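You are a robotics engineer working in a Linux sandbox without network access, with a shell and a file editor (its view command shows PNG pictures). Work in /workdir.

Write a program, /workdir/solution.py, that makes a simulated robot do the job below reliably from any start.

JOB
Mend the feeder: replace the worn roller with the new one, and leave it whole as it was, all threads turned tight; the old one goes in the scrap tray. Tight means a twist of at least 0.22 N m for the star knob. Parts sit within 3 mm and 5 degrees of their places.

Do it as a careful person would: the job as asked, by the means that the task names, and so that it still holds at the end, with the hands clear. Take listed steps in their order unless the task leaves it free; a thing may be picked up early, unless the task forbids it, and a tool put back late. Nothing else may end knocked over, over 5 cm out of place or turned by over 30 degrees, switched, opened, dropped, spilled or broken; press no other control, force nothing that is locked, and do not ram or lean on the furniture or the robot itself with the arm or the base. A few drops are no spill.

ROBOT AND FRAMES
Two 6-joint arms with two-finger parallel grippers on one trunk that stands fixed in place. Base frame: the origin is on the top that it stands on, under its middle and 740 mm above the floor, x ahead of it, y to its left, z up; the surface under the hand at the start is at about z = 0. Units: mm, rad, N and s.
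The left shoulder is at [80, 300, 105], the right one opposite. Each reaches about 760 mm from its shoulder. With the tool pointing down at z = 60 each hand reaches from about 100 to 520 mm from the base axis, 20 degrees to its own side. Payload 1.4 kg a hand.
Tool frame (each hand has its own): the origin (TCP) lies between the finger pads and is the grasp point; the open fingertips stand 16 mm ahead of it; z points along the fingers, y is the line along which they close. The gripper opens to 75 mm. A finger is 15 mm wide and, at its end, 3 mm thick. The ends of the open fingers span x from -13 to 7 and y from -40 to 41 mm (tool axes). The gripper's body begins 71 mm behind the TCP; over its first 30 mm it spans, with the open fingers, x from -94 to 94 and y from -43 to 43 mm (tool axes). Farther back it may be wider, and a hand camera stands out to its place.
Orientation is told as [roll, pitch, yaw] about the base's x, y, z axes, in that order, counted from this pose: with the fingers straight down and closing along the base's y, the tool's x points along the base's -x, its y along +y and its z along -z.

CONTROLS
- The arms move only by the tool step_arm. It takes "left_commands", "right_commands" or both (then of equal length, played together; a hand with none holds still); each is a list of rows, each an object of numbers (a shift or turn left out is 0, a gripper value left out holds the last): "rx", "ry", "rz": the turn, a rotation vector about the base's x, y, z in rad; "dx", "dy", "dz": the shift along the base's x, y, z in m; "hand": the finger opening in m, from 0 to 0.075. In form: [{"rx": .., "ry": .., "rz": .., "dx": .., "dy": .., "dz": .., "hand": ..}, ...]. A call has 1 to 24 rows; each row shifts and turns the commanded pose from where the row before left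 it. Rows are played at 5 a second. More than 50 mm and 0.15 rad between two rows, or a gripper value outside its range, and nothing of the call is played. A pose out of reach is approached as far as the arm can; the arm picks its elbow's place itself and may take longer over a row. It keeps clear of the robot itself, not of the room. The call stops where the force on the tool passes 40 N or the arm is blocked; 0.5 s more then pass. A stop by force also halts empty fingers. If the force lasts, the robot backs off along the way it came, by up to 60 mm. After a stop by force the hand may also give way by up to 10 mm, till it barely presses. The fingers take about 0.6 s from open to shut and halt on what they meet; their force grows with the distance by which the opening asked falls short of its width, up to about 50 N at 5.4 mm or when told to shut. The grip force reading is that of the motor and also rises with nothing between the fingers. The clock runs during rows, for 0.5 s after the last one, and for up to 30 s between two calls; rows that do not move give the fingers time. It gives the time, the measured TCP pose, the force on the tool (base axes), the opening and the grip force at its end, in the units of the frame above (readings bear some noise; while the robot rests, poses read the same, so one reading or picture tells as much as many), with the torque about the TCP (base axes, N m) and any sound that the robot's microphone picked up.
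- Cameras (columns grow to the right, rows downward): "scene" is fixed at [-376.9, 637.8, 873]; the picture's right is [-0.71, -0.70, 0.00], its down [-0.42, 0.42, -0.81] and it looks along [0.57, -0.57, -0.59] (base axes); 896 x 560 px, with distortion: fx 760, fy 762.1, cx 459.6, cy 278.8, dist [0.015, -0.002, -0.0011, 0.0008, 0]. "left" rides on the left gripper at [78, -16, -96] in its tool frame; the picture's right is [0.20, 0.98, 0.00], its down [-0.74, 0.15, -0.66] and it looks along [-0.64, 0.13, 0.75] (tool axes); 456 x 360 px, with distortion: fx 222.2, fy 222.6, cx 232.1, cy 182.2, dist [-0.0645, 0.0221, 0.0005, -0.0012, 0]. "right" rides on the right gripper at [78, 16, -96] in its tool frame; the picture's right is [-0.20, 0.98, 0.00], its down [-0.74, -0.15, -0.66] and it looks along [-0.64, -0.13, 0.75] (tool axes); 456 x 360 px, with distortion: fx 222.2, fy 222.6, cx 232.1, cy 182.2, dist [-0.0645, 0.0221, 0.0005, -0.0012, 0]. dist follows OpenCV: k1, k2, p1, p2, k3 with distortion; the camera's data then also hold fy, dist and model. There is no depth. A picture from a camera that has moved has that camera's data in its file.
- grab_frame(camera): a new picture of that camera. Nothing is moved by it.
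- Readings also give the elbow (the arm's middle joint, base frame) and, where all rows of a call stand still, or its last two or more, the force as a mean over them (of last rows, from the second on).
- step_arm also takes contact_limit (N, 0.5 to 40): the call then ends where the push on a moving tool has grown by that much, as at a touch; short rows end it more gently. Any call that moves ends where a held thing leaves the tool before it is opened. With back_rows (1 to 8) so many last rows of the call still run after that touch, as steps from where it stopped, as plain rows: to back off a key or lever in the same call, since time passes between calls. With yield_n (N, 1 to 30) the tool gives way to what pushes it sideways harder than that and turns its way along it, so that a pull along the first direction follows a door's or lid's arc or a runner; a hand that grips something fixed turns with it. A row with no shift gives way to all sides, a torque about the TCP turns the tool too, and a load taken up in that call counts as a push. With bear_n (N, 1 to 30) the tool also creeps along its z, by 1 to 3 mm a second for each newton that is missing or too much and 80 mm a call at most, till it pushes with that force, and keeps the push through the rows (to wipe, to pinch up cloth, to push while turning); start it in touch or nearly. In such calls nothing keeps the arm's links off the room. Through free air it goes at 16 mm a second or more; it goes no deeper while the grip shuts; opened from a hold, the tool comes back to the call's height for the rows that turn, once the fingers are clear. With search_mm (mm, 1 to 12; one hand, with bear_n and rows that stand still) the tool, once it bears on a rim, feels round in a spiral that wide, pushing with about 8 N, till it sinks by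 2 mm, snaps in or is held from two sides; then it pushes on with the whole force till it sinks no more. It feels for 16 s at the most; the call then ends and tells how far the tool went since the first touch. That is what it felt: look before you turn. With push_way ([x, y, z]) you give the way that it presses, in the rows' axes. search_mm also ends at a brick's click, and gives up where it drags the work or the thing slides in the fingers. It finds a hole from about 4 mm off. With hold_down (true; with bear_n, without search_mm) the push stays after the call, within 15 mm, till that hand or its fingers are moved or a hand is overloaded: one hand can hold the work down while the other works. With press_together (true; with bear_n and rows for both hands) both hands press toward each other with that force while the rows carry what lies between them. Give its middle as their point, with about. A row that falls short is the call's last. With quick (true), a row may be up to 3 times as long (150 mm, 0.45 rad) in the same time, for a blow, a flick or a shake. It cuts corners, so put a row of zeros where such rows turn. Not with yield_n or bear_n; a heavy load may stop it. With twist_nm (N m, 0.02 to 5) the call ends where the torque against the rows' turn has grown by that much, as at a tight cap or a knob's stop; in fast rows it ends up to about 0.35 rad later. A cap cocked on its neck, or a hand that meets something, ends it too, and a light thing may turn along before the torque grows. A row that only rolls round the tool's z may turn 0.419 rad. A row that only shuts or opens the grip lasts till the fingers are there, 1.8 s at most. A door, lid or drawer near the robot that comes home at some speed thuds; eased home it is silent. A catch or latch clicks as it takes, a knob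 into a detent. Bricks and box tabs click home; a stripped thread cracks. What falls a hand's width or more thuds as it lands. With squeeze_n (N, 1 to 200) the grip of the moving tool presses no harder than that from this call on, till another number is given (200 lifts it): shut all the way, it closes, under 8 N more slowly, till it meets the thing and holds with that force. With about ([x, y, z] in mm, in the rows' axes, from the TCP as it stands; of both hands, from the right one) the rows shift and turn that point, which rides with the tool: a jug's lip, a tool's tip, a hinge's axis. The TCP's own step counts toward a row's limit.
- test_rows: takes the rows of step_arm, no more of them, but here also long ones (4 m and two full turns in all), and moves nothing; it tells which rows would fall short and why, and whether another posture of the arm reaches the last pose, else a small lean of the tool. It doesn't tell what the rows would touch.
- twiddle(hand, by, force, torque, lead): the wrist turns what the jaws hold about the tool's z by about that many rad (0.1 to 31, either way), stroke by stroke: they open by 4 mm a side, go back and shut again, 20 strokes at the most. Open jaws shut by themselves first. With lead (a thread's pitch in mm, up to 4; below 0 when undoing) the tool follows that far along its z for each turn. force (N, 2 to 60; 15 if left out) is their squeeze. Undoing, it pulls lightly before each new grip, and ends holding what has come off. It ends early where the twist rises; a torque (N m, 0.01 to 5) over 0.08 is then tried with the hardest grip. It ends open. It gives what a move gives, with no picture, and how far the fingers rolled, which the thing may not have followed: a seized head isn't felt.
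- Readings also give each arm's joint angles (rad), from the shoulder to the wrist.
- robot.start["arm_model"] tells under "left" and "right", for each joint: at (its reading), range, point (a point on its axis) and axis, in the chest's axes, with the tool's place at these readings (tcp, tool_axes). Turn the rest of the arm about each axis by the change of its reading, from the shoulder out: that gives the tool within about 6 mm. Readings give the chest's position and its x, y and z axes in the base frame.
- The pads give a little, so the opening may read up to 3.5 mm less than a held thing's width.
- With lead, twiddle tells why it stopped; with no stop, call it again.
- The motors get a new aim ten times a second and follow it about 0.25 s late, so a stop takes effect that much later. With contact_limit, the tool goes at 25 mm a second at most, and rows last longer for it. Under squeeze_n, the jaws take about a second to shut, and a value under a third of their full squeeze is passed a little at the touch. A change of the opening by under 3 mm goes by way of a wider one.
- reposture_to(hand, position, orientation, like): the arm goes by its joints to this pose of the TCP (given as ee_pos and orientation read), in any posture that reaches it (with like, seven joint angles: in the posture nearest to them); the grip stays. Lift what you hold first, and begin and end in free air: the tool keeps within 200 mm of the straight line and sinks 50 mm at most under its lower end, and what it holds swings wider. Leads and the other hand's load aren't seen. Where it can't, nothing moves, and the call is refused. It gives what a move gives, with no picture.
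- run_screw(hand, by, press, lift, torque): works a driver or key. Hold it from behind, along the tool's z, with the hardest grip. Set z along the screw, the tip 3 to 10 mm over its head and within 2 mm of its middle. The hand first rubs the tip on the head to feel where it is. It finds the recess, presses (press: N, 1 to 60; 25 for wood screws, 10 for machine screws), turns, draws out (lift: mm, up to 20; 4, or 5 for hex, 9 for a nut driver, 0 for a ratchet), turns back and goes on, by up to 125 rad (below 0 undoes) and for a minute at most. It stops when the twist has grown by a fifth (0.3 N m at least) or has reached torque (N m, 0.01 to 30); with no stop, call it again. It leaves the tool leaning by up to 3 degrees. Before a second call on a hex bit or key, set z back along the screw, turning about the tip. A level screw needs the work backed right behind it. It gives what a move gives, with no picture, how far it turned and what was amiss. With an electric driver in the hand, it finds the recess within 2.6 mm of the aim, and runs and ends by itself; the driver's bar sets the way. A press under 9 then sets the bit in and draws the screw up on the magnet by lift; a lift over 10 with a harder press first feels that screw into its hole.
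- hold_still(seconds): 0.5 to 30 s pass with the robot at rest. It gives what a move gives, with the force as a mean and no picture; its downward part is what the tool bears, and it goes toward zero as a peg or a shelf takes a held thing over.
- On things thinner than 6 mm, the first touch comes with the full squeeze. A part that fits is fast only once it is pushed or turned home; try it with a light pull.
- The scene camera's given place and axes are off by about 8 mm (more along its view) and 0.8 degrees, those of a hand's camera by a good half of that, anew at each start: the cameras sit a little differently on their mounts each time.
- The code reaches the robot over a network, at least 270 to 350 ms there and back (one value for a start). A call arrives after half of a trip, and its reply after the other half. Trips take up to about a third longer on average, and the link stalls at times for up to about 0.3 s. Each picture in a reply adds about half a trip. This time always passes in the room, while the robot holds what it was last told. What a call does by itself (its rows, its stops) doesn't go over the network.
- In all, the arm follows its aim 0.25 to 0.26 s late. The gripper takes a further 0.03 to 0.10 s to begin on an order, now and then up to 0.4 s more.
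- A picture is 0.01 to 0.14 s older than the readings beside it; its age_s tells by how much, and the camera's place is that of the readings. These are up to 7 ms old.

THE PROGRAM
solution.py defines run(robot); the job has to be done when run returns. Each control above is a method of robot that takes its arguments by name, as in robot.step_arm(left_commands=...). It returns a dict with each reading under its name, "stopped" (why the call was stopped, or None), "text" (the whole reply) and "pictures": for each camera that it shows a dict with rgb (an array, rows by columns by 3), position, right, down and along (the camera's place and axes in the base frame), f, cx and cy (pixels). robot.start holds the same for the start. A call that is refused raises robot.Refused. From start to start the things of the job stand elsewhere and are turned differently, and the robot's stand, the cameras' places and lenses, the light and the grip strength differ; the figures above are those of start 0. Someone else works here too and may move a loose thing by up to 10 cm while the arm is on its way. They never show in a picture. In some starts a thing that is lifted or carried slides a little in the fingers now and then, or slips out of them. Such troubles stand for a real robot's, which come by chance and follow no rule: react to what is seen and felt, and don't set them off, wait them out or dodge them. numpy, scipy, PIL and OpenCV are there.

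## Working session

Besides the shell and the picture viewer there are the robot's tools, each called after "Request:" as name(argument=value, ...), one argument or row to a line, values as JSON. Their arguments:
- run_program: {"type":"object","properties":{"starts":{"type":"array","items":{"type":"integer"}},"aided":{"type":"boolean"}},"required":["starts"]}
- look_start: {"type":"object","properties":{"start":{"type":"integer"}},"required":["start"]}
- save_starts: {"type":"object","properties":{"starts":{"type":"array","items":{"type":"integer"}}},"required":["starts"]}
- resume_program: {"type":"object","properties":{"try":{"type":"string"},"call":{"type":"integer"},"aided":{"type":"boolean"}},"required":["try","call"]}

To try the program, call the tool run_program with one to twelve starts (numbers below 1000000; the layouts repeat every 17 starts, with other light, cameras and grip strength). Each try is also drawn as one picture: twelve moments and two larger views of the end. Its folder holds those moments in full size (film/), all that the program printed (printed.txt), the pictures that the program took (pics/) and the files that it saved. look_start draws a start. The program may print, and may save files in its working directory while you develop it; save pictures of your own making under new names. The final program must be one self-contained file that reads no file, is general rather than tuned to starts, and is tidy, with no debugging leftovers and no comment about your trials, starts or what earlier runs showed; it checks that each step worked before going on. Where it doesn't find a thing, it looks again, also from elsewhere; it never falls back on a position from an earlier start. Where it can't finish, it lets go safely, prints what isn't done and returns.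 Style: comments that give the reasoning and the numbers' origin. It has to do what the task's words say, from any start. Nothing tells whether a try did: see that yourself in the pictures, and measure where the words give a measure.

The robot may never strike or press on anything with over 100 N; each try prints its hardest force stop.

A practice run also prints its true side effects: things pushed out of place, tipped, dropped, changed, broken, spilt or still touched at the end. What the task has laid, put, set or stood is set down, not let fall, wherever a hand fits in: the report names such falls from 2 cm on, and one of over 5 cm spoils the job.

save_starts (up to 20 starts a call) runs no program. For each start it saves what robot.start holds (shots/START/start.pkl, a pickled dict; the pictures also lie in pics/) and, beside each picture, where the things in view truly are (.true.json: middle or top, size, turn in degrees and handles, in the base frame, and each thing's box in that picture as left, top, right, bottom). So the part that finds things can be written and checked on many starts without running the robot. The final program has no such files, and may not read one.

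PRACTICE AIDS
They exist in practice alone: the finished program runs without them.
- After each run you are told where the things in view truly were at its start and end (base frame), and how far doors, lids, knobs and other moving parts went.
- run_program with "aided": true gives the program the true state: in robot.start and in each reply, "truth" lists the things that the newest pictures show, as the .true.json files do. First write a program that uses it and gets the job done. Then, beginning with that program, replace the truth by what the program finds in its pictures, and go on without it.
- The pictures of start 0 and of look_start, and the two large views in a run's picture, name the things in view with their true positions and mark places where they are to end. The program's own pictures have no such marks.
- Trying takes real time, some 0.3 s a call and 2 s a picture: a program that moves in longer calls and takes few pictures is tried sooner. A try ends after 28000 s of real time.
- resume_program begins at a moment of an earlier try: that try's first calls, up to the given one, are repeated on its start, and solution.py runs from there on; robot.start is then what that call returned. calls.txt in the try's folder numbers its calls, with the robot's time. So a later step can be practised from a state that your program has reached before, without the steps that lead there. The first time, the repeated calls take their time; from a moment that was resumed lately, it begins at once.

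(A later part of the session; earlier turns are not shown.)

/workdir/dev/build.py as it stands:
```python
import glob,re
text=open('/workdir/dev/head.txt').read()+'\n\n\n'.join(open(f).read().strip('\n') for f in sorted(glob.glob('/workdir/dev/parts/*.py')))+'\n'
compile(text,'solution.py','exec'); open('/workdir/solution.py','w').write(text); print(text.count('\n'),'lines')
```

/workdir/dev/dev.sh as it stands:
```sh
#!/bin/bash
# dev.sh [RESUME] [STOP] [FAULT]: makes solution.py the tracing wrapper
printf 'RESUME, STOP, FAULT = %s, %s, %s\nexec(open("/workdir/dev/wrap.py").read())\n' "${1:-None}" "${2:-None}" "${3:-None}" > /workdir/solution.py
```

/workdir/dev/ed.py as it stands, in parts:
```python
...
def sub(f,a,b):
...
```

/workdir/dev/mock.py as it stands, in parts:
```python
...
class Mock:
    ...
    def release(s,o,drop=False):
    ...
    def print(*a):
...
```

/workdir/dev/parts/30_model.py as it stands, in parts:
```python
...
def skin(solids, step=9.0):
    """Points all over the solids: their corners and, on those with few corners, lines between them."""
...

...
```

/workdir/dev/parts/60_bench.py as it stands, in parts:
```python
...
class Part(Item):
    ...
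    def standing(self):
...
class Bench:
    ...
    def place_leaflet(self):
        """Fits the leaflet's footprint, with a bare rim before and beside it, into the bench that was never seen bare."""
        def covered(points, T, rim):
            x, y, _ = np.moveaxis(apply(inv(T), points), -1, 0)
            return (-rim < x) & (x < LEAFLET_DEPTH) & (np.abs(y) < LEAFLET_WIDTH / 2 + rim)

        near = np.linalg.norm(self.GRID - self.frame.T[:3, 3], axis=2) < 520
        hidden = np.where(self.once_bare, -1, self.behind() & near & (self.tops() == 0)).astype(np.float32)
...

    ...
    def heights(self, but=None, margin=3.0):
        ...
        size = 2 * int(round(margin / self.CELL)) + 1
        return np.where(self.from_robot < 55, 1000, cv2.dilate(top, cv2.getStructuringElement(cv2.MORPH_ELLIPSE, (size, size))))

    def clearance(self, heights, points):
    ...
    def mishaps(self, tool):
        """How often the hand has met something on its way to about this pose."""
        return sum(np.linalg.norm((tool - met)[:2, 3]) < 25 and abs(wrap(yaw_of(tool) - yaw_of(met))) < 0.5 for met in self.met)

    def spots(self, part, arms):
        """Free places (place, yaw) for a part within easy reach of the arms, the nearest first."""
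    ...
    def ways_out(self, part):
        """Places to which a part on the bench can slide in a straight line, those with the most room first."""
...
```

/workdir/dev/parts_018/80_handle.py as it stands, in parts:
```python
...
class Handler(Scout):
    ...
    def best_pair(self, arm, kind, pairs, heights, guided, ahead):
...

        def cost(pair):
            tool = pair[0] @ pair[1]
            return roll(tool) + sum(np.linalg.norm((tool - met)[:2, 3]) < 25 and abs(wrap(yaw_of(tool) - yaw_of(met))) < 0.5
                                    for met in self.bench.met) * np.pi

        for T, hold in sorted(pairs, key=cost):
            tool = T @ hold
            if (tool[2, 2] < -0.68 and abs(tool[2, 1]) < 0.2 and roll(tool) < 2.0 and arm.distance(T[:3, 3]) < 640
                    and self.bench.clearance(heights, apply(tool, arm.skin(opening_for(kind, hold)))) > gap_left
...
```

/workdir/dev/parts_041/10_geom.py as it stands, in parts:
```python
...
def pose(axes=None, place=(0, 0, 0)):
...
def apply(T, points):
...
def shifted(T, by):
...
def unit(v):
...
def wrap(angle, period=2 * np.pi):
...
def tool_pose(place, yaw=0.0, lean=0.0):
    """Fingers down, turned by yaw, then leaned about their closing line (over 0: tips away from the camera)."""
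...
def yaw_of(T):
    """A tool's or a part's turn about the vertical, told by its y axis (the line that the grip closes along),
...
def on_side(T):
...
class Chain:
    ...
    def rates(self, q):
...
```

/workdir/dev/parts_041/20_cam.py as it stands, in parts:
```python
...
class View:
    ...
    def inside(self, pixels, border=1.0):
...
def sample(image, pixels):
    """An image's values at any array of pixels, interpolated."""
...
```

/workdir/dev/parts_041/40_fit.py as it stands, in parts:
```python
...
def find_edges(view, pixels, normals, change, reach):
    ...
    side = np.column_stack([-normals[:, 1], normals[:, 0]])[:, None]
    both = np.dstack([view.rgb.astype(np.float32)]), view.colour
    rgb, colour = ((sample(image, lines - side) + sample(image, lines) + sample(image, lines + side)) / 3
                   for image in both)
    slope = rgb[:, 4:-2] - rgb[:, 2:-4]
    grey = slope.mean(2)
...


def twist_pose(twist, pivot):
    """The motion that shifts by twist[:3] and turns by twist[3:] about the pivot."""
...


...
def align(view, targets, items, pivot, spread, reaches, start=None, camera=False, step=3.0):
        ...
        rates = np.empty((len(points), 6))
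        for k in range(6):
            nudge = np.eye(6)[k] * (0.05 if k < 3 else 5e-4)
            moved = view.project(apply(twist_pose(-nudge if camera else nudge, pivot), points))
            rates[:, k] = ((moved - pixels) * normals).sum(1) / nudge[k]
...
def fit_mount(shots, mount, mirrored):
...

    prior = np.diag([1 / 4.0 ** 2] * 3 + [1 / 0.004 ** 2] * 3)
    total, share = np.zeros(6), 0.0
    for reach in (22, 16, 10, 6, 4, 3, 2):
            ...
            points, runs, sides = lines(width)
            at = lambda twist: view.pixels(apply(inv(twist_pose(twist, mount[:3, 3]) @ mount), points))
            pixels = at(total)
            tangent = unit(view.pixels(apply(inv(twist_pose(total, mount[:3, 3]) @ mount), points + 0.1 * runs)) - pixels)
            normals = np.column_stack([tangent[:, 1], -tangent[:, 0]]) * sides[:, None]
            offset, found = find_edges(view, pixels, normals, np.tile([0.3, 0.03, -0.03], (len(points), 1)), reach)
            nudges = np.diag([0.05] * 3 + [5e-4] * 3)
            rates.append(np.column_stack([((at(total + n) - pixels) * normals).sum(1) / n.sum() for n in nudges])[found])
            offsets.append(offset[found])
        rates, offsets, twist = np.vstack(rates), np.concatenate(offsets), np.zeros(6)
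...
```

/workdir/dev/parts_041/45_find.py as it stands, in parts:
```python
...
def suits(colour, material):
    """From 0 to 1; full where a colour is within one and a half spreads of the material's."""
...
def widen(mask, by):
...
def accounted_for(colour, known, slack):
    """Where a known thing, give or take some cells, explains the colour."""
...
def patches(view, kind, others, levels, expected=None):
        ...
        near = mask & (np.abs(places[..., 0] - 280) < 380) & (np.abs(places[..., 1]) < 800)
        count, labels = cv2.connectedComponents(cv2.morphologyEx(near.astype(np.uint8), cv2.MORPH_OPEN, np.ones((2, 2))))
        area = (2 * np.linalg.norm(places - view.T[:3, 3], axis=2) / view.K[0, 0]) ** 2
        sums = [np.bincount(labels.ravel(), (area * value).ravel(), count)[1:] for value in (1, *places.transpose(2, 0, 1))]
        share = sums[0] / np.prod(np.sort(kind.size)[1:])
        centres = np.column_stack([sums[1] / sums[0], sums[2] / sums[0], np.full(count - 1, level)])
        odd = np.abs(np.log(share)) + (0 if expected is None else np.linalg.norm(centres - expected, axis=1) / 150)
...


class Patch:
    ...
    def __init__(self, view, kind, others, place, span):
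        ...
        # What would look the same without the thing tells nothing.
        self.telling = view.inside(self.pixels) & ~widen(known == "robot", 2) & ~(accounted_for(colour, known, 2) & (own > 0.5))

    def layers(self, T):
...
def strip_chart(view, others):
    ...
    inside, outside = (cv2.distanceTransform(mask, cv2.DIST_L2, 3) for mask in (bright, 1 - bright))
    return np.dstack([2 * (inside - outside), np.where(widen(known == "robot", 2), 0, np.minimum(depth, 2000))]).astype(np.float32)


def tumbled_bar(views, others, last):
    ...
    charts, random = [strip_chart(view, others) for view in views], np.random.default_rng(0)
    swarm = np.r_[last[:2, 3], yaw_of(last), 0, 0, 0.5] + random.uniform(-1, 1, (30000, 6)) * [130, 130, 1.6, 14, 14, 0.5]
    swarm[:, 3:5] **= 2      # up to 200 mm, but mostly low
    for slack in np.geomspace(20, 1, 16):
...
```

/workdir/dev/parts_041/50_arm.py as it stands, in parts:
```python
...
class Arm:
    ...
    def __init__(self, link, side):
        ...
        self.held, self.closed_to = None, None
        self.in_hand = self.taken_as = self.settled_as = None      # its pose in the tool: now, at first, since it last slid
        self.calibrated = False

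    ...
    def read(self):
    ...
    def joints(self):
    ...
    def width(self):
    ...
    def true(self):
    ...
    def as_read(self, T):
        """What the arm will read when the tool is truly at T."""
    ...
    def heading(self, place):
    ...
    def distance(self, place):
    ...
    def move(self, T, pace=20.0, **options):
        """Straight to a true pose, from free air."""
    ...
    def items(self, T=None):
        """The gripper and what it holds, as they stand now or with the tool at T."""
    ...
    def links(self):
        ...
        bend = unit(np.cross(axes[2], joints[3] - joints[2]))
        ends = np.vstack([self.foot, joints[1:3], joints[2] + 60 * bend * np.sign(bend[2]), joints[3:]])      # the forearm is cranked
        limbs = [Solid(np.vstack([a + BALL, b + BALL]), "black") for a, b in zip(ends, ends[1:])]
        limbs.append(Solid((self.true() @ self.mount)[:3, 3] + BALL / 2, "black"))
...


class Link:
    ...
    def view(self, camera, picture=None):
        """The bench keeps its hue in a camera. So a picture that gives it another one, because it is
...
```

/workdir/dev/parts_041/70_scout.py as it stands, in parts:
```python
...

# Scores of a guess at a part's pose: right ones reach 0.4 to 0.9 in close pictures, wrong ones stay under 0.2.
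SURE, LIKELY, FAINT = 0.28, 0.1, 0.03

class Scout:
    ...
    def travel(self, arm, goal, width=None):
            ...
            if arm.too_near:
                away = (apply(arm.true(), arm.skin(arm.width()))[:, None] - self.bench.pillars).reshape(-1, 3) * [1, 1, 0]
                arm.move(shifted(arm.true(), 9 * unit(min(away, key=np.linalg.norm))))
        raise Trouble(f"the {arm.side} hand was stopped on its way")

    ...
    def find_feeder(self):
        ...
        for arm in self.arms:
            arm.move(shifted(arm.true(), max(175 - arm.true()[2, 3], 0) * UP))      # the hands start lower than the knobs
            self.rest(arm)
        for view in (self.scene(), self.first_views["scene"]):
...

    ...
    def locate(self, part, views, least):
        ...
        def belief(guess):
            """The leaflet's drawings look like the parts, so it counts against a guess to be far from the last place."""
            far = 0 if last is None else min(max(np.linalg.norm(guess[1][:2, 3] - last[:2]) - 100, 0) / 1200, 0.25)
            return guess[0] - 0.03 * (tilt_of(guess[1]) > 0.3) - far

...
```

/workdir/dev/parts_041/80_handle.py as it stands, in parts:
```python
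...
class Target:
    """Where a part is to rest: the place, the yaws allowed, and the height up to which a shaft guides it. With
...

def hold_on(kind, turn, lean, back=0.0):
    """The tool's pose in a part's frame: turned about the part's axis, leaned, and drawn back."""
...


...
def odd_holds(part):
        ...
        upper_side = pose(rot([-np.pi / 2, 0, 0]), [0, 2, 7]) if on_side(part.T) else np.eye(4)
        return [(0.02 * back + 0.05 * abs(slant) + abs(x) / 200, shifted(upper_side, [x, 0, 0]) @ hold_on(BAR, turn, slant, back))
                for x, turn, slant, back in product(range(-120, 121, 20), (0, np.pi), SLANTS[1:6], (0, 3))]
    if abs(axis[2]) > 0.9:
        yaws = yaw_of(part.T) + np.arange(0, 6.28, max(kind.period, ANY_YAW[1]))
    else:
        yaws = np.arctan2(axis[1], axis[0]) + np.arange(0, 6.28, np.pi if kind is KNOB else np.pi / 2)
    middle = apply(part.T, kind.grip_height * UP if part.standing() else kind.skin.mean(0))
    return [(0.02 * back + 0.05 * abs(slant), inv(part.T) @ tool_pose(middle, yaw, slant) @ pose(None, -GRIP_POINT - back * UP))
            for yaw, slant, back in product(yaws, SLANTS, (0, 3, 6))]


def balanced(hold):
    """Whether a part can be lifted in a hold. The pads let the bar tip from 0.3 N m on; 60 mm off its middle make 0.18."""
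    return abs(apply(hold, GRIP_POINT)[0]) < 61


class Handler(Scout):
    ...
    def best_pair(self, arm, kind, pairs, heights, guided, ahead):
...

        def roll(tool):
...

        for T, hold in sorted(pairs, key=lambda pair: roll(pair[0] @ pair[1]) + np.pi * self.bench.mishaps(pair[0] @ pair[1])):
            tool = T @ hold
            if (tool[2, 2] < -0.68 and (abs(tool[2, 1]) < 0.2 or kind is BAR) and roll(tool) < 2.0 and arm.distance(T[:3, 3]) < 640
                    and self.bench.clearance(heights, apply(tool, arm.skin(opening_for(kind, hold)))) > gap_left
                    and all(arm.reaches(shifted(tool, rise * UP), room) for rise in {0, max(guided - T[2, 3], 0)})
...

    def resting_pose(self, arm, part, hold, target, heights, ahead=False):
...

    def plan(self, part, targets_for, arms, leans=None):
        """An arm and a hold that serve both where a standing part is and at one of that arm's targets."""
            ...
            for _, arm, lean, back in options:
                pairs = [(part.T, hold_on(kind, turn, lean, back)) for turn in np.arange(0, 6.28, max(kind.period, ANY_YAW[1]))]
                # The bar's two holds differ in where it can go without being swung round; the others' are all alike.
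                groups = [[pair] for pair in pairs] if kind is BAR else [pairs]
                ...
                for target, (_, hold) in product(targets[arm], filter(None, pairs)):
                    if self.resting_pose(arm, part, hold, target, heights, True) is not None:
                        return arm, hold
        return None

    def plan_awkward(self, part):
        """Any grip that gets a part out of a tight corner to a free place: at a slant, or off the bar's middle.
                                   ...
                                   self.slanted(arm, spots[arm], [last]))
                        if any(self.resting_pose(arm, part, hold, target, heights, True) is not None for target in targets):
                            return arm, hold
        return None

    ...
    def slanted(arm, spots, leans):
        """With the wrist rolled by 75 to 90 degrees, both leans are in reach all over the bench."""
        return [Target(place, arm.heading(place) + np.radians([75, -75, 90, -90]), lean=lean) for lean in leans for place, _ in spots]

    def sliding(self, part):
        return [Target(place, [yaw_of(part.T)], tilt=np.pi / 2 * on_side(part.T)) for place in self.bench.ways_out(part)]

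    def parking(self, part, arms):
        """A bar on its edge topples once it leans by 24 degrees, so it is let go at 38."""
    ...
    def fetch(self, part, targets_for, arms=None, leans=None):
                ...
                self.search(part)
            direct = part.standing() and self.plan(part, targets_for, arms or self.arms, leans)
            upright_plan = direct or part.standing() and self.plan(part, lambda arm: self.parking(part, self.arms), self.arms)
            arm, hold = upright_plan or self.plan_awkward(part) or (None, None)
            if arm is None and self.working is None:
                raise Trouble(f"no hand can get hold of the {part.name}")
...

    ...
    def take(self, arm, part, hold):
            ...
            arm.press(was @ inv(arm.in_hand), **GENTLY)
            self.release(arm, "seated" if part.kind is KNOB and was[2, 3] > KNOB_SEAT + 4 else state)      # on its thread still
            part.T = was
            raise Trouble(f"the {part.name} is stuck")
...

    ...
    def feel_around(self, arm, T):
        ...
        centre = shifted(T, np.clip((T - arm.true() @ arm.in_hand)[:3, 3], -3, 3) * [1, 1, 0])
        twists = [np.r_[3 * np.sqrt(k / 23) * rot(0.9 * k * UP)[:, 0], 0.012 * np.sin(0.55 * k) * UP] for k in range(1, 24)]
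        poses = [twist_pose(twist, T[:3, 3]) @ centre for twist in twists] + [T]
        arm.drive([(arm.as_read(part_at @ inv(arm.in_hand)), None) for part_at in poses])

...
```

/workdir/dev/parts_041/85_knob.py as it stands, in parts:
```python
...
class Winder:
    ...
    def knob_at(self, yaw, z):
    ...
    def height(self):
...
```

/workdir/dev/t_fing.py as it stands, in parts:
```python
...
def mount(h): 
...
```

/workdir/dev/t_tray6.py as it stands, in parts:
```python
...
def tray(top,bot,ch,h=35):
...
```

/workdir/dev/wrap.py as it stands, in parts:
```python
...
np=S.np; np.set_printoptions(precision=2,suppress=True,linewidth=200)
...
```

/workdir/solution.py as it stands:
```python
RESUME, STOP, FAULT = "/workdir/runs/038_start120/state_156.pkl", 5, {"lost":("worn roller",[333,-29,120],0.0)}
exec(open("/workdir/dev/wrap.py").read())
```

```bash
cd /workdir; cat -n dev/parts/85_knob.py | sed 's/^ *//'; cat -n dev/parts/90_job.py | sed 's/^ *//'
```

```text
1	
2	
3	# ---------------------------------------------------------------- the star knobs
4	
5	LOBE = np.pi / 3
6	# Openings (mm): clear of the lobes (38 across); 20 N on the flats between them (32.5 across); full force.
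7	CLEAR, LIGHT, FIRM = 48, 30, 0
8	FAST, SLOW = np.radians(18), np.radians(7.5)      # a row's turn
9	TIGHT = 0.36      # N m over the wrist's own friction: the 0.22 that is asked for, and room for the reading's errors
10	
11	
12	class Winder:
13	    """Turns a knob on its stud with one hand, stroke by stroke. Yaws count from the arm's heading and
14	    stay within +-half; over 0 undoes. The hand follows the thread's pitch."""
15	
16	    def __init__(self, arm, knob, lean, half):
17	        self.arm, self.knob, self.lean, self.half = arm, knob, lean, half
18	        self.heading, self.hold = arm.heading(knob.seat[:3, 3]), hold_on(KNOB, 0, lean)
19	
20	    def knob_at(self, yaw, z):
21	        return upright(np.r_[self.knob.seat[:2, 3], z], self.heading + yaw)
22	
23	    def height(self):
24	        return self.knob.T[2, 3]
25	
26	    def yaw(self):
27	        return wrap(yaw_of(self.arm.true()) - self.heading)
28	
29	    def feasible(self):
30	        """The pads put up with 2 degrees of lean in a stroke; a knob that is put on does not."""
31	        return (self.arm.reaches(self.knob_at(0.45, STUD_TOP + 4) @ self.hold, 0.07) and
32	                all(self.arm.reaches(self.knob_at(yaw, THREAD_TOP) @ self.hold, spare=0.035)
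33	                    for yaw in np.linspace(-self.half, self.half, 5)))
34	
35	    def sweep(self, start, end, pace, width, pitch=0.0):
36	        count = int(np.ceil(abs(end - start) / pace - 0.05))
37	        return [(self.arm.as_read(self.knob_at(yaw, self.height() + pitch * (yaw - start) / (2 * np.pi)) @ self.hold), width)
38	                for yaw in np.linspace(start, end, max(count, 1) + 1)[1:]]
39	
40	    def turned(self, start):
41	        """Books the turn that the knob has made with the fingers."""
42	        end = self.yaw()
43	        self.knob.T = self.knob_at(end, self.height() + PITCH * (end - start) / (2 * np.pi))
44	
45	    def stroke(self, way, width, pace, **stop):
46	        """Opens, swings back to the farthest pair of flats, shuts and turns. False if it was stopped."""
47	        now, flats = self.yaw(), wrap(yaw_of(self.knob.T) - self.heading)
48	        start = flats - way * LOBE * np.floor((way * flats + self.half) / LOBE + 0.15)
49	        back = self.sweep(now, start, np.radians(22.5), CLEAR)
50	        # The arm trails its rows by 0.25 s: two rows at rest let it arrive, two more let the fingers shut.
51	        regrip = self.sweep(now, now, pace, CLEAR) + back + back[-1:] * 2 + [(back[-1][0], width)] * 2
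52	        turn = self.sweep(start, way * self.half, pace, width, PITCH)
53	        if len(regrip + turn) > 24:
54	            self.arm.drive(regrip, quick=True)
55	            regrip = []
56	        done = self.arm.drive(regrip + turn, quick=True, **stop)
57	        if self.arm.width() < 26:
58	            raise Trouble(f"the fingers missed the {self.knob.name}")
59	        self.turned(start)
60	        return done
61	
62	    def pulls_off(self):
63	        """A pull of 16 mm, about 13 N: on the thread the hand rises by 1 or 2 mm, else nearly all the way."""
64	        before = self.arm.true()
65	        self.arm.press(shifted(before, 16 * UP), 8)
66	        if self.arm.true()[2, 3] - before[2, 3] > 5:
67	            return True
68	        self.arm.press(before, 16)
69	        return False
70	
71	    def twist(self):
72	        return self.arm.get("ft_torque")[2]
73	
74	    def wring(self, goal):
75	        """Goes on in steps of 5 degrees (about 0.1 N m each) till the twist reads the goal."""
76	        start = yaw = self.yaw()
77	        while self.twist() < goal and yaw > max(-self.half - 0.3, start - 0.9):
78	            yaw -= np.radians(5)
79	            self.arm.drive(self.sweep(yaw, yaw, SLOW, FIRM) * 3)
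80	        self.turned(start)
81	        return self.twist() >= goal
82	
83	
84	class Fitter(Handler):
85	    """Takes the knobs off and puts them on."""
86	
87	    def winder(self, knob):
88	        """The nearest arm that can turn the knob, with the longest stroke and the least lean."""
89	        for arm in sorted(self.arms, key=lambda arm: arm.distance(knob.seat[:3, 3])):
90	            for half, lean in [(half, lean) for half in np.radians([90, 60, 30]) for lean in (0, 0.09, 0.17, 0.26, 0.35)]:
91	                winder = Winder(arm, knob, lean, half)
92	                if winder.feasible():
93	                    if arm.calibrated:
94	                        return winder
95	                    self.calibrate(arm)      # its reach is known only then
96	                    return self.winder(knob)
97	        raise Trouble(f"no hand can turn the {knob.name}")
98	
99	    def sight_knob(self, winder):
100	        """Finds how the lobes stand, and how high the knob is on its stud."""
101	        arm, knob = winder.arm, winder.knob
102	        view, others, best = self.look(arm), self.bench.things(knob) + arm.items(), (0.3, knob.T)
103	        for turn in (0, LOBE / 3, -LOBE / 3):
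104	            trial = Item(knob.name, knob.solids, knob.T @ upright((0, 0, 0), turn))
105	            fit = refine(view, trial, others, (5, 4, 3, 2), shift=0.5, rise=1.0, turn=0.3)
106	            best = max(best, (fit.share, trial.T), key=lambda found: found[0])
107	        knob.T = winder.knob_at(yaw_of(best[1]) - winder.heading, knob.T[2, 3])
108	        return best[1][2, 3]
109	
110	    def straddle(self, winder, way):
111	        """Brings the open fingers down beside the knob, at the start of a stroke."""
112	        goal = winder.knob_at(-way * (winder.half - 0.3), winder.height()) @ winder.hold
113	        self.travel(winder.arm, goal, CLEAR + 6)
114	        self.look(winder.arm)
115	        self.lower(winder.arm, goal)
116	        self.sight_knob(winder)
117	        self.steer(winder.arm, goal, 1.2)
118	
119	    def wind(self, winder, way, width, pace, **stop):
120	        done = winder.stroke(way, width, pace, **stop)
121	        if winder.arm.width() > 33.8:      # the pads lie on the lobes, so the knob's turn is not the hand's
122	            self.sight_knob(winder)
123	        return done
124	
125	    def unscrew(self, knob):
126	        """Ends with the knob in the hand. From 0.6 turns before the thread's end each stroke ends in a pull."""
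127	        winder = self.winder(knob)
128	        arm, per_stroke = winder.arm, PITCH * winder.half / np.pi
129	        self.straddle(winder, 1)
130	        self.wind(winder, 1, FIRM, 1.6 * SLOW)
131	        while winder.height() < THREAD_TOP + 4 * PITCH:
132	            near_end = winder.height() + per_stroke > THREAD_TOP - 1.0 * PITCH
133	            self.wind(winder, 1, FIRM if near_end else LIGHT, FAST)
134	            in_hand, width = inv(arm.true()) @ knob.T, arm.width()
135	            if near_end and winder.pulls_off():
136	                arm.hold(knob, pose(in_hand[:3, :3], inv(winder.hold)[:3, 3]), width)
137	                self.look(arm)
138	                return
139	        raise Trouble(f"the {knob.name} does not come off")
140	
141	    def start_thread(self, winder):
142	        """Sets the held knob on the stud and turns it in under a light push, till a pull cannot lift it."""
143	        arm, knob = winder.arm, winder.knob
144	        _, T = self.carry(arm, [self.stud(winder)])
145	        for attempt in range(3):
146	            self.line_up(arm, T)
147	            pushed = shifted(T, (THREAD_TOP - 5 - T[2, 3]) * UP)
148	            arm.press(pushed @ inv(arm.in_hand), 3)
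149	            if attempt:
150	                self.feel_around(arm, pushed)
151	            start = winder.yaw()
152	            arm.drive([(arm.as_read(pushed @ upright((0, 0, 0), -turn) @ inv(arm.in_hand)), None)
153	                       for turn in np.arange(SLOW, start + winder.half + 0.01, SLOW)], twist_nm=0.25)
154	            self.check_grip(arm)
155	            if not winder.pulls_off():
156	                arm.held, knob.state = None, "seated"
157	                knob.T = winder.knob_at(yaw_of(knob.T) - winder.heading,
158	                                        THREAD_TOP - 0.4 + PITCH * (winder.yaw() - start) / (2 * np.pi))
159	                return
160	            self.travel(arm, T @ inv(arm.in_hand))
161	        raise Trouble(f"the {knob.name} does not take the thread")
162	
163	    @staticmethod
164	    def stud(winder):
165	        return Target(winder.knob.seat[:3, 3], winder.heading + 0.45 + LOBE * np.arange(6), guided=STUD_TOP + 4)
166	
167	    def screw_on(self, knob):
168	        winder = self.winder(knob)
169	        arm, per_stroke, friction = winder.arm, PITCH * winder.half / np.pi, [0.07]
170	        if knob.state == "seated":
171	            self.straddle(winder, -1)
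172	        else:
173	            self.fetch(knob, lambda arm: [self.stud(winder)], [arm], [winder.lean])
174	            self.start_thread(winder)
175	        while winder.height() > KNOB_SEAT - 3 * PITCH:
176	            # A fast stroke would overrun the stop on torque, so the last 0.3 turns and more are slow.
177	            if winder.height() - per_stroke > KNOB_SEAT + 0.3 * PITCH:
178	                free = self.wind(winder, -1, LIGHT, FAST, twist_nm=0.3)
179	            else:
180	                free = self.wind(winder, -1, FIRM, SLOW, twist_nm=0.2)
181	            if free and winder.twist() < np.median(friction) + 0.2:
182	                friction.append(winder.twist())
183	            elif winder.wring(np.median(friction) + TIGHT):
184	                arm.press(arm.true())
185	                arm.grip(CLEAR + 6)
186	                knob.T = shifted(knob.T, max(KNOB_SEAT - winder.height(), 0) * UP)
187	                if max(winder.height(), self.sight_knob(winder)) < KNOB_SEAT + 2:
188	                    return
189	                self.unscrew(knob)
190	                raise Trouble(f"the {knob.name} jammed before it met the bar")
191	        raise Trouble(f"the {knob.name} does not get tight")
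1	
2	
3	# ---------------------------------------------------------------- the job
4	
5	class Job(Fitter):
6	
7	    def __init__(self, robot):
8	        super().__init__(robot)
9	        self.new, self.tray = Part("new roller", ROLLER, stops=ROLLER_STOPS), Part("scrap tray", TRAY)
10	        self.worn = self.collar = None
11	
12	    def survey(self):
13	        """Finds the feeder, its worn roller, the new one, the tray, and the bare bench between them."""
14	        bench = self.bench
15	        if bench.frame is None:
16	            self.find_feeder()
17	        arm = min(self.arms, key=lambda arm: arm.distance(bench.frame.T[:3, 3]))
18	        arm.doubt_feeder(bench.frame.T, 0.06)
19	        views = self.calibrate(arm)
20	        shaft = self.worn_shaft(views)
21	        # The scene camera put the feeder up to 40 mm off. The arm has measured by how much.
22	        motion = arm.shed_error()
23	        bench.set_feeder(motion @ bench.frame.T)
24	        self.collar, self.new.seat = bench.collars[shaft], bench.rollers[shaft].seat
25	        self.worn = bench.parts[shaft] = Part("worn roller", WORN, self.new.seat, ROLLER_STOPS)
26	        bench.parts += [self.new, self.tray]
27	        for view in views:
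28	            view.T = motion @ view.T
29	            for item in view.robot:
30	                item.T = motion @ item.T
31	        views += [self.scene(), self.trued(self.first_views["scene"])]
32	        for view in views:
33	            bench.note(view, close=False)
34	        for part in (self.new, self.tray):
35	            if part.state == "lost":
36	                self.search(part, views)
37	
38	    def worn_shaft(self, views):
39	        """The sound rollers are blue; the worn one is not."""
40	        blue = [[] for _ in SHAFTS]
41	        for view in views:
42	            pixels, _ = cells(view, 2)
43	            _, seen, pairs = cast(view, self.bench.things() + view.robot, pixels)
44	            for values, roller in zip(blue, self.bench.rollers):
45	                values += list(suits(sample(view.colour, pixels[seen == pairs.index((roller, roller.solids[0]))]), "blue"))
46	        shares = np.array([np.mean(values) if len(values) > 20 else np.nan for values in blue])
47	        if (shares < 0.3).sum() != 1:
48	            raise Trouble("the worn roller cannot be told from the others")
49	        return int(np.nanargmin(shares))
50	
51	    def holder(self):
52	        return next((arm for arm in self.arms if arm.held), None)
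53	
54	    def take_off(self, part):
55	        """Off the feeder and onto a free place of the bench. What falls on the way is picked up again."""
56	        for _ in range(8):
57	            if part.state == "lost":
58	                self.search(part)
59	            elif part.state == "held":
60	                self.park(self.holder())
61	            elif part.state == "seated" and part.kind is KNOB:
62	                self.unscrew(part)
63	            elif part.state == "seated" or part.fallen:
64	                self.fetch(part, lambda arm: self.parking(part, [arm]))
65	            else:
66	                return
67	        raise Trouble(f"the {part.name} does not stay where it is put")
68	
69	    def in_tray(self, _arm=None):
70	        """Places on the tray's floor that leave room for the fingers, the middle first."""
71	        return [Target(apply(self.tray.T, [x, y, TRAY_FLOOR])) for x, y in ((0, 0), (18, 18), (18, -18), (-18, 18), (-18, -18))]
72	
73	    def scrapped(self):
74	        return (self.worn.state == self.tray.state == "loose"
75	                and np.abs(apply(inv(self.tray.T), self.worn.middle())[:2]).max() < 50)
76	
77	    def scrap(self, part):
78	        """A roller that has dropped into the tray is taken up again and set down, if the fingers fit in."""
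79	        if "lost" in (self.tray.state, part.state):      # what falls may shove the tray aside
80	            self.search(self.tray)
81	        if part.state == "lost":
82	            self.search(part)
83	        if self.scrapped() and not (part.fallen and self.plan_awkward(part)):
84	            return
85	        arm = self.fetch(part, self.in_tray)
86	        for _ in range(4):
87	            _, T = self.carry(arm, self.in_tray())
88	            was = self.tray.T
89	            if self.track(arm, self.tray):
90	                self.put(arm, shifted(T, (self.tray.T - was)[:3, 3] * [1, 1, 0]))
91	                break
92	        if not self.scrapped():
93	            raise Trouble("the worn roller is not seen in the tray")
94	
95	    def put_on(self, part):
96	        if part.state == "lost":
97	            self.search(part)
98	        if part.kind is KNOB:
99	            self.screw_on(part)
100	        elif not part.home():
101	            self.insert(self.fetch(part, lambda arm: [seat_of(part)]))
102	
103	    def let_loose(self):
104	        """After a trouble: notes what has left the fingers, and opens those that are shut on something fixed."""
105	        for arm in self.arms:
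106	            try:
107	                if arm.held:
108	                    self.check_grip(arm)
109	            except Trouble as trouble:
110	                print(trouble)
111	            if not arm.held and arm.width() < 70 and (arm.width() < 5 or arm.get("finger_force") > 5):
112	                arm.press(arm.true())
113	                arm.grip(max(arm.width() + 18, CLEAR))
114	
115	    def see_through(self, step, *parts):
116	        """Each step goes on from whatever state it finds, so after a trouble it is simply begun again."""
117	        for tries_left in range(5, -1, -1):
118	            try:
119	                if self.bench.once_bare.any():      # each step's pictures show more of the bench around the leaflet
120	                    self.bench.place_leaflet()
121	                return step(*parts)
122	            except (Trouble, ArithmeticError, ValueError, cv2.error) as trouble:      # the last three: a fit without data
123	                print(trouble)
124	                self.let_loose()
125	                if not tries_left:
126	                    raise Trouble(trouble) from None
127	
128	    def withdraw(self):
129	        """Sets down what is still held and takes the hands away."""
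130	        if self.holder():
131	            self.see_through(lambda: self.holder() and self.park(self.holder()))
132	        if self.working:
133	            self.see_through(self.rest, self.working)
134	
135	    def steps(self):
136	        knobs, bar = self.bench.knobs[::-1], self.bench.bar
137	        steps = [(f"take off the {part.name}", self.take_off, part) for part in knobs + [bar, self.collar]]
138	        steps.append(("put the worn roller in the scrap tray", self.scrap, self.worn))
139	        return steps + [(f"put on the {part.name}", self.put_on, part) for part in [self.new, self.collar, bar] + knobs[::-1]]
140	
141	
142	def run(robot):
143	    job, left = Job(robot), [("mend the feeder", None, None)]
144	    try:
145	        job.see_through(job.survey)
146	        left = job.steps()
147	        while left:
148	            job.see_through(*left[0][1:])
149	            print("done:", left.pop(0)[0])
150	    except Trouble as trouble:
151	        print(f"giving up, as {trouble}; not done:", ", ".join(text for text, _, _ in left))
152	    try:
153	        job.withdraw()
154	    except Trouble as trouble:
155	        print("the hands are not clear:", trouble)
```

```bash
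cd /workdir; cp -r dev/parts dev/parts_041b; cat dev/ed.py; cat > /tmp/e1.py <<'EOF'
exec(open('/workdir/dev/ed.py').read())
# 40
sub('40','''            at = lambda twist: view.pixels(apply(inv(twist_pose(twist, mount[:3, 3]) @ mount), points))
            pixels = at(total)
            tangent = unit(view.pixels(apply(inv(twist_pose(total, mount[:3, 3]) @ mount), points + 0.1 * runs)) - pixels)
''','''            pixels = seen(view, total, points)
            tangent = unit(seen(view, total, points + 0.1 * runs) - pixels)
''')
sub('40','''            nudges = np.diag([0.05] * 3 + [5e-4] * 3)
            rates.append(np.column_stack([((at(total + n) - pixels) * normals).sum(1) / n.sum() for n in nudges])[found])
''','''            rates.append(np.column_stack([((seen(view, total + nudge, points) - pixels) * normals).sum(1) / nudge.sum()
                                          for nudge in NUDGES])[found])
''')
sub('40','''    prior = np.diag([1 / 4.0 ** 2] * 3 + [1 / 0.004 ** 2] * 3)
''','''    def seen(view, twist, points):
        return view.pixels(apply(inv(twist_pose(twist, mount[:3, 3]) @ mount), points))

    prior = np.diag([1 / 4.0 ** 2] * 3 + [1 / 0.004 ** 2] * 3)      # the mount is within about 4 mm and a quarter degree
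''')
sub('40','''        for k in range(6):
            nudge = np.eye(6)[k] * (0.05 if k < 3 else 5e-4)
''','''        for k, nudge in enumerate(NUDGES):
''')
sub('40','''def twist_pose(twist, pivot):''','''NUDGES = np.diag([0.05] * 3 + [5e-4] * 3)      # small twists, to find how the picture changes with each axis


def twist_pose(twist, pivot):''')
sub('40','''    both = np.dstack([view.rgb.astype(np.float32)]), view.colour
    rgb, colour = ((sample(image, lines - side) + sample(image, lines) + sample(image, lines + side)) / 3
                   for image in both)
''','''    rgb, colour = ((sample(image, lines - side) + sample(image, lines) + sample(image, lines + side)) / 3
                   for image in (view.rgb.astype(np.float32), view.colour))
''')
sub('40','''      # the mount is within about 4 mm and a quarter degree
''','''      # the given mount's doubt, in mm and rad
''')
# 45
sub('45','''        count, labels = cv2.connectedComponents(cv2.morphologyEx(near.astype(np.uint8), cv2.MORPH_OPEN, np.ones((2, 2))))
''','''        near = cv2.morphologyEx(near.astype(np.uint8), cv2.MORPH_OPEN, np.ones((2, 2)))
        count, labels = cv2.connectedComponents(near)
''')
sub('45','''        sums = [np.bincount(labels.ravel(), (area * value).ravel(), count)[1:] for value in (1, *places.transpose(2, 0, 1))]
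''','''        sums = [np.bincount(labels.ravel(), (area * value).ravel(), count)[1:]
                for value in (1, places[..., 0], places[..., 1])]
''')
sub('45','''        self.telling = view.inside(self.pixels) & ~widen(known == "robot", 2) & ~(accounted_for(colour, known, 2) & (own > 0.5))
''','''        self.telling = (view.inside(self.pixels) & ~widen(known == "robot", 2)
                        & ~(accounted_for(colour, known, 2) & (own > 0.5)))
''')
sub('45','''    return np.dstack([2 * (inside - outside), np.where(widen(known == "robot", 2), 0, np.minimum(depth, 2000))]).astype(np.float32)
''','''    depth = np.where(widen(known == "robot", 2), 0, np.minimum(depth, 2000))
    return np.dstack([2 * (inside - outside), depth]).astype(np.float32)
''')
sub('45','''    swarm = np.r_[last[:2, 3], yaw_of(last), 0, 0, 0.5] + random.uniform(-1, 1, (30000, 6)) * [130, 130, 1.6, 14, 14, 0.5]
''','''    scatter = random.uniform(-1, 1, (30000, 6)) * [130, 130, 1.6, 14, 14, 0.5]
    swarm = np.r_[last[:2, 3], yaw_of(last), 0, 0, 0.5] + scatter
''')
# 50
sub('50','''        self.in_hand = self.taken_as = self.settled_as = None      # its pose in the tool: now, at first, since it last slid
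''','''        # The held part's pose in the tool frame: now, at first, and since it last slid.
        self.in_hand = self.taken_as = self.settled_as = None
''')
sub('50','''        ends = np.vstack([self.foot, joints[1:3], joints[2] + 60 * bend * np.sign(bend[2]), joints[3:]])      # the forearm is cranked
''','''        crank = joints[2] + 60 * bend * np.sign(bend[2])      # the forearm leaves the elbow sideways
        ends = np.vstack([self.foot, joints[1:3], crank, joints[3:]])
''')
# 60
sub('60','''        """Fits the leaflet's footprint, with a bare rim before and beside it, into the bench that was never seen bare."""
''','''        """Fits the leaflet's footprint, with a bare rim before and beside it, into what was never seen bare."""
''')
sub('60','''        return np.where(self.from_robot < 55, 1000, cv2.dilate(top, cv2.getStructuringElement(cv2.MORPH_ELLIPSE, (size, size))))
''','''        top = cv2.dilate(top, cv2.getStructuringElement(cv2.MORPH_ELLIPSE, (size, size)))
        return np.where(self.from_robot < 55, 1000, top)
''')
sub('60','''        return sum(np.linalg.norm((tool - met)[:2, 3]) < 25 and abs(wrap(yaw_of(tool) - yaw_of(met))) < 0.5 for met in self.met)
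''','''        return sum(np.linalg.norm((tool - met)[:2, 3]) < 25 and abs(wrap(yaw_of(tool) - yaw_of(met))) < 0.5
                   for met in self.met)
''')
# 70
sub('70','''# Scores of a guess at a part's pose: right ones reach 0.4 to 0.9 in close pictures, wrong ones stay under 0.2.
''','''# A guess at a part's pose scores the share of right colour times the share of its outline that is found. It is
# sure with over half of each, worth a closer look with a third of each, and a glint may leave only a sixth.
''')
sub('70','''                away = (apply(arm.true(), arm.skin(arm.width()))[:, None] - self.bench.pillars).reshape(-1, 3) * [1, 1, 0]
''','''                hand = apply(arm.true(), arm.skin(arm.width()))
                away = (hand[:, None] - self.bench.pillars).reshape(-1, 3) * [1, 1, 0]
''')
sub('70','''            arm.move(shifted(arm.true(), max(175 - arm.true()[2, 3], 0) * UP))      # the hands start lower than the knobs
''','''            arm.move(shifted(arm.true(), max(175 - arm.true()[2, 3], 0) * UP))      # up first, over the knobs
''')
sub('70','''            """The leaflet's drawings look like the parts, so it counts against a guess to be far from the last place."""
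''','''            """The leaflet's drawings look like the parts, so being far from the last place counts against a guess."""
''')
# 80
sub('80','''        return [(0.02 * back + 0.05 * abs(slant) + abs(x) / 200, shifted(upper_side, [x, 0, 0]) @ hold_on(BAR, turn, slant, back))
''','''        return [(0.02 * back + 0.05 * abs(slant) + abs(x) / 200,
                 shifted(upper_side, [x, 0, 0]) @ hold_on(BAR, turn, slant, back))
''')
sub('80','''    return [(0.02 * back + 0.05 * abs(slant), inv(part.T) @ tool_pose(middle, yaw, slant) @ pose(None, -GRIP_POINT - back * UP))
''','''    return [(0.02 * back + 0.05 * abs(slant),
             inv(part.T) @ tool_pose(middle, yaw, slant) @ pose(None, -GRIP_POINT - back * UP))
''')
sub('80','''    """Whether a part can be lifted in a hold. The pads let the bar tip from 0.3 N m on; 60 mm off its middle make 0.18."""
''','''    """Whether a part can be lifted in a hold. The pads let the bar tip from 0.3 N m on, and a grip
    60 mm off its middle bears 0.18."""
''')
sub('80','''        for T, hold in sorted(pairs, key=lambda pair: roll(pair[0] @ pair[1]) + np.pi * self.bench.mishaps(pair[0] @ pair[1])):
            tool = T @ hold
            if (tool[2, 2] < -0.68 and (abs(tool[2, 1]) < 0.2 or kind is BAR) and roll(tool) < 2.0 and arm.distance(T[:3, 3]) < 640
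''','''        def cost(pair):
            return roll(pair[0] @ pair[1]) + np.pi * self.bench.mishaps(pair[0] @ pair[1])

        for T, hold in sorted(pairs, key=cost):
            tool = T @ hold
            if (tool[2, 2] < -0.68 and (abs(tool[2, 1]) < 0.2 or kind is BAR)
                    and roll(tool) < 2.0 and arm.distance(T[:3, 3]) < 640
''')
sub('80','''                pairs = [(part.T, hold_on(kind, turn, lean, back)) for turn in np.arange(0, 6.28, max(kind.period, ANY_YAW[1]))]
''','''                pairs = [(part.T, hold_on(kind, turn, lean, back)) for turn in turns_of(kind)]
''')
sub('80','''        yaws = yaw_of(part.T) + np.arange(0, 6.28, max(kind.period, ANY_YAW[1]))
''','''        yaws = yaw_of(part.T) + turns_of(kind)
''')
sub('80','''def hold_on(kind, turn, lean, back=0.0):''','''def turns_of(kind):
    """The turns about a standing part's axis at which the fingers find the same faces."""
    return np.arange(0, 6.28, max(kind.period, ANY_YAW[1]))


def hold_on(kind, turn, lean, back=0.0):''')
sub('80','''                        if any(self.resting_pose(arm, part, hold, target, heights, True) is not None for target in targets):
                            return arm, hold
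''','''                        if self.serves(arm, part, hold, targets, heights):
                            return arm, hold
''')
sub('80','''    def plan(self, part, targets_for, arms, leans=None):''','''    def serves(self, arm, part, hold, targets, heights):
        return any(self.resting_pose(arm, part, hold, target, heights, True) is not None for target in targets)

    def plan(self, part, targets_for, arms, leans=None):''')
sub('80','''                    if self.resting_pose(arm, part, hold, target, heights, True) is not None:
                        return arm, hold
''','''                    if self.serves(arm, part, hold, [target], heights):
                        return arm, hold
''')
sub('80','''        return [Target(place, arm.heading(place) + np.radians([75, -75, 90, -90]), lean=lean) for lean in leans for place, _ in spots]
''','''        return [Target(place, arm.heading(place) + np.radians([75, -75, 90, -90]), lean=lean)
                for lean in leans for place, _ in spots]
''')
sub('80','''        return [Target(place, [yaw_of(part.T)], tilt=np.pi / 2 * on_side(part.T)) for place in self.bench.ways_out(part)]
''','''        tilt = np.pi / 2 * on_side(part.T)
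        return [Target(place, [yaw_of(part.T)], tilt=tilt) for place in self.bench.ways_out(part)]
''')
sub('80','''            direct = part.standing() and self.plan(part, targets_for, arms or self.arms, leans)
            upright_plan = direct or part.standing() and self.plan(part, lambda arm: self.parking(part, self.arms), self.arms)
            arm, hold = upright_plan or self.plan_awkward(part) or (None, None)
''','''            direct = plan = part.standing() and self.plan(part, targets_for, arms or self.arms, leans)
            if part.standing() and not direct:
                plan = self.plan(part, lambda arm: self.parking(part, self.arms), self.arms)
            arm, hold = plan or self.plan_awkward(part) or (None, None)
''')
sub('80','''            self.release(arm, "seated" if part.kind is KNOB and was[2, 3] > KNOB_SEAT + 4 else state)      # on its thread still
''','''            on_thread = part.kind is KNOB and was[2, 3] > KNOB_SEAT + 4
            self.release(arm, "seated" if on_thread else state)
''')
sub('80','''        twists = [np.r_[3 * np.sqrt(k / 23) * rot(0.9 * k * UP)[:, 0], 0.012 * np.sin(0.55 * k) * UP] for k in range(1, 24)]
''','''        twists = [np.r_[3 * np.sqrt(k / 23) * rot(0.9 * k * UP)[:, 0], 0.012 * np.sin(0.55 * k) * UP]
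                  for k in range(1, 24)]
''')
# 85
sub('85','''        return [(self.arm.as_read(self.knob_at(yaw, self.height() + pitch * (yaw - start) / (2 * np.pi)) @ self.hold), width)
                for yaw in np.linspace(start, end, max(count, 1) + 1)[1:]]
''','''        poses = [self.knob_at(yaw, self.height() + pitch * (yaw - start) / (2 * np.pi))
                 for yaw in np.linspace(start, end, max(count, 1) + 1)[1:]]
        return [(self.arm.as_read(T @ self.hold), width) for T in poses]
''')
sub('85','''            for half, lean in [(half, lean) for half in np.radians([90, 60, 30]) for lean in (0, 0.09, 0.17, 0.26, 0.35)]:
''','''            for half, lean in product(np.radians([90, 60, 30]), (0, 0.09, 0.17, 0.26, 0.35)):
''')
# 90
sub('90','''        # The scene camera put the feeder up to 40 mm off. The arm has measured by how much.
''','''        # From afar the feeder's place can be 40 mm off; by now the arm has measured that error.
''')
sub('90','''                values += list(suits(sample(view.colour, pixels[seen == pairs.index((roller, roller.solids[0]))]), "blue"))
''','''                on_roller = seen == pairs.index((roller, roller.solids[0]))
                values += list(suits(sample(view.colour, pixels[on_roller]), "blue"))
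''')
sub('90','''        return [Target(apply(self.tray.T, [x, y, TRAY_FLOOR])) for x, y in ((0, 0), (18, 18), (18, -18), (-18, 18), (-18, -18))]
''','''        return [Target(apply(self.tray.T, [x, y, TRAY_FLOOR])) for x, y in [(0, 0), *product((18, -18), repeat=2)]]
''')
sub('90','''            except (Trouble, ArithmeticError, ValueError, cv2.error) as trouble:      # the last three: a fit without data
''','''            except (Trouble, ArithmeticError, ValueError, cv2.error) as trouble:      # a fit may lack data
''')
sub('90','''        return steps + [(f"put on the {part.name}", self.put_on, part) for part in [self.new, self.collar, bar] + knobs[::-1]]
''','''        going_on = [self.new, self.collar, bar] + knobs[::-1]
        return steps + [(f"put on the {part.name}", self.put_on, part) for part in going_on]
''')
EOF
python3 /tmp/e1.py; awk 'length>120 {print FILENAME": "FNR": "length}' dev/parts/*.py; python3 dev/build.py; cat > /tmp/unused.py <<'EOF'
import ast,re,collections
src=open('/workdir/solution.py').read(); t=ast.parse(src)
names=collections.Counter(re.findall(r'[A-Za-z_]\w*',src))
for n in ast.walk(t):
    if isinstance(n,(ast.FunctionDef,ast.ClassDef)) and names[n.name]<2: print('unused def',n.name)
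    if isinstance(n,ast.Name) and isinstance(n.ctx,ast.Store) and names[n.id]<2: print('unused name',n.id,n.lineno)
    if isinstance(n,ast.Attribute) and isinstance(n.ctx,ast.Store) and names[n.attr]<2: print('unused attr',n.attr,n.lineno)
for f in ast.walk(t):
    if isinstance(f,ast.FunctionDef):
        st={};ld=set()
        for n in ast.walk(f):
            if isinstance(n,ast.Name):
                (st.setdefault(n.id,n.lineno) if isinstance(n.ctx,ast.Store) else ld.add(n.id))
        for a in f.args.args: st.setdefault(a.arg,f.lineno)
        for k,v in st.items():
            if k not in ld and not k.startswith('_') and k!='self': print('local unused',f.name,k,v)
EOF
python3 /tmp/unused.py
```

```text
P='/workdir/dev/parts/'
import glob
def sub(f,a,b):
    f=glob.glob(P+f+'*.py')[0]; s=open(f).read(); assert s.count(a)==1,(f,a,s.count(a)); open(f,'w').write(s.replace(a,b))
def between(f,a,z,b):
    "replaces from a up to (not including) z"
    f=glob.glob(P+f+'*.py')[0]; s=open(f).read(); assert s.count(a)==1,(f,a,s.count(a)); i=s.index(a); j=s.index(z,i+1) if z else len(s); open(f,'w').write(s[:i]+b+s[j:])
2473 lines
```

```bash
cd /workdir; cat dev/many2.sh; bash dev/dev.sh; time bash dev/many2.sh r1 "3 8 0 13" 1 n
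```

```text
#!/bin/bash
# many2.sh tag "layouts" seed troubles pitch : one core, logs in /tmp/mk/tag_N.txt
for l in $2; do V=1 nice -n 15 python3 /workdir/dev/mock.py $l $3 ${4:-n} $5 > /tmp/mk/$1_$l.txt 2>&1; done
real	3m6.109s
user	3m4.289s
sys	0m1.734s
```

```bash
cd /workdir; for l in 3 8 0 13; do echo == $l; tail -4 /tmp/mk/r1_$l.txt | cut -c1-250; done; cat solution.py; python3 -c "
for s in range(60,80): print(s, s%17)"
```

```text
== 3
612    wring 0.43 -> True  
615    sight_knob W(left,0,90) -> 96.72  
615 done: put on the left knob
RESULT ['3', '1', 'n'] ('OK', [0.43, 0.32]) tests 8 sim 618 calls 259 pics 62 cpu 30 (mock 16)
== 8
594    wring 0.43 -> True  
597    sight_knob W(left,0,90) -> 96.98  
597 done: put on the left knob
RESULT ['8', '1', 'n'] ('OK', [0.43, 0.43]) tests 4 sim 600 calls 254 pics 62 cpu 27 (mock 13)
== 0
637    wring 0.42 -> True  
640    sight_knob W(left,0.09,90) -> 96.81  
640 done: put on the left knob
RESULT ['0', '1', 'n'] ('OK', [0.43, 0.43]) tests 0 sim 647 calls 268 pics 67 cpu 31 (mock 15)
== 13
580    wring 0.43 -> True  
583    sight_knob W(left,0,90) -> 97.15  
583 done: put on the left knob
RESULT ['13', '1', 'n'] ('OK', [0.43, 0.43]) tests 1 sim 587 calls 248 pics 62 cpu 33 (mock 17)
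RESUME, STOP, FAULT = None, None, None
exec(open("/workdir/dev/wrap.py").read())
60 9
61 10
62 11
63 12
64 13
65 14
66 15
67 16
68 0
69 1
70 2
71 3
72 4
73 5
74 6
75 7
76 8
77 9
78 10
79 11
```

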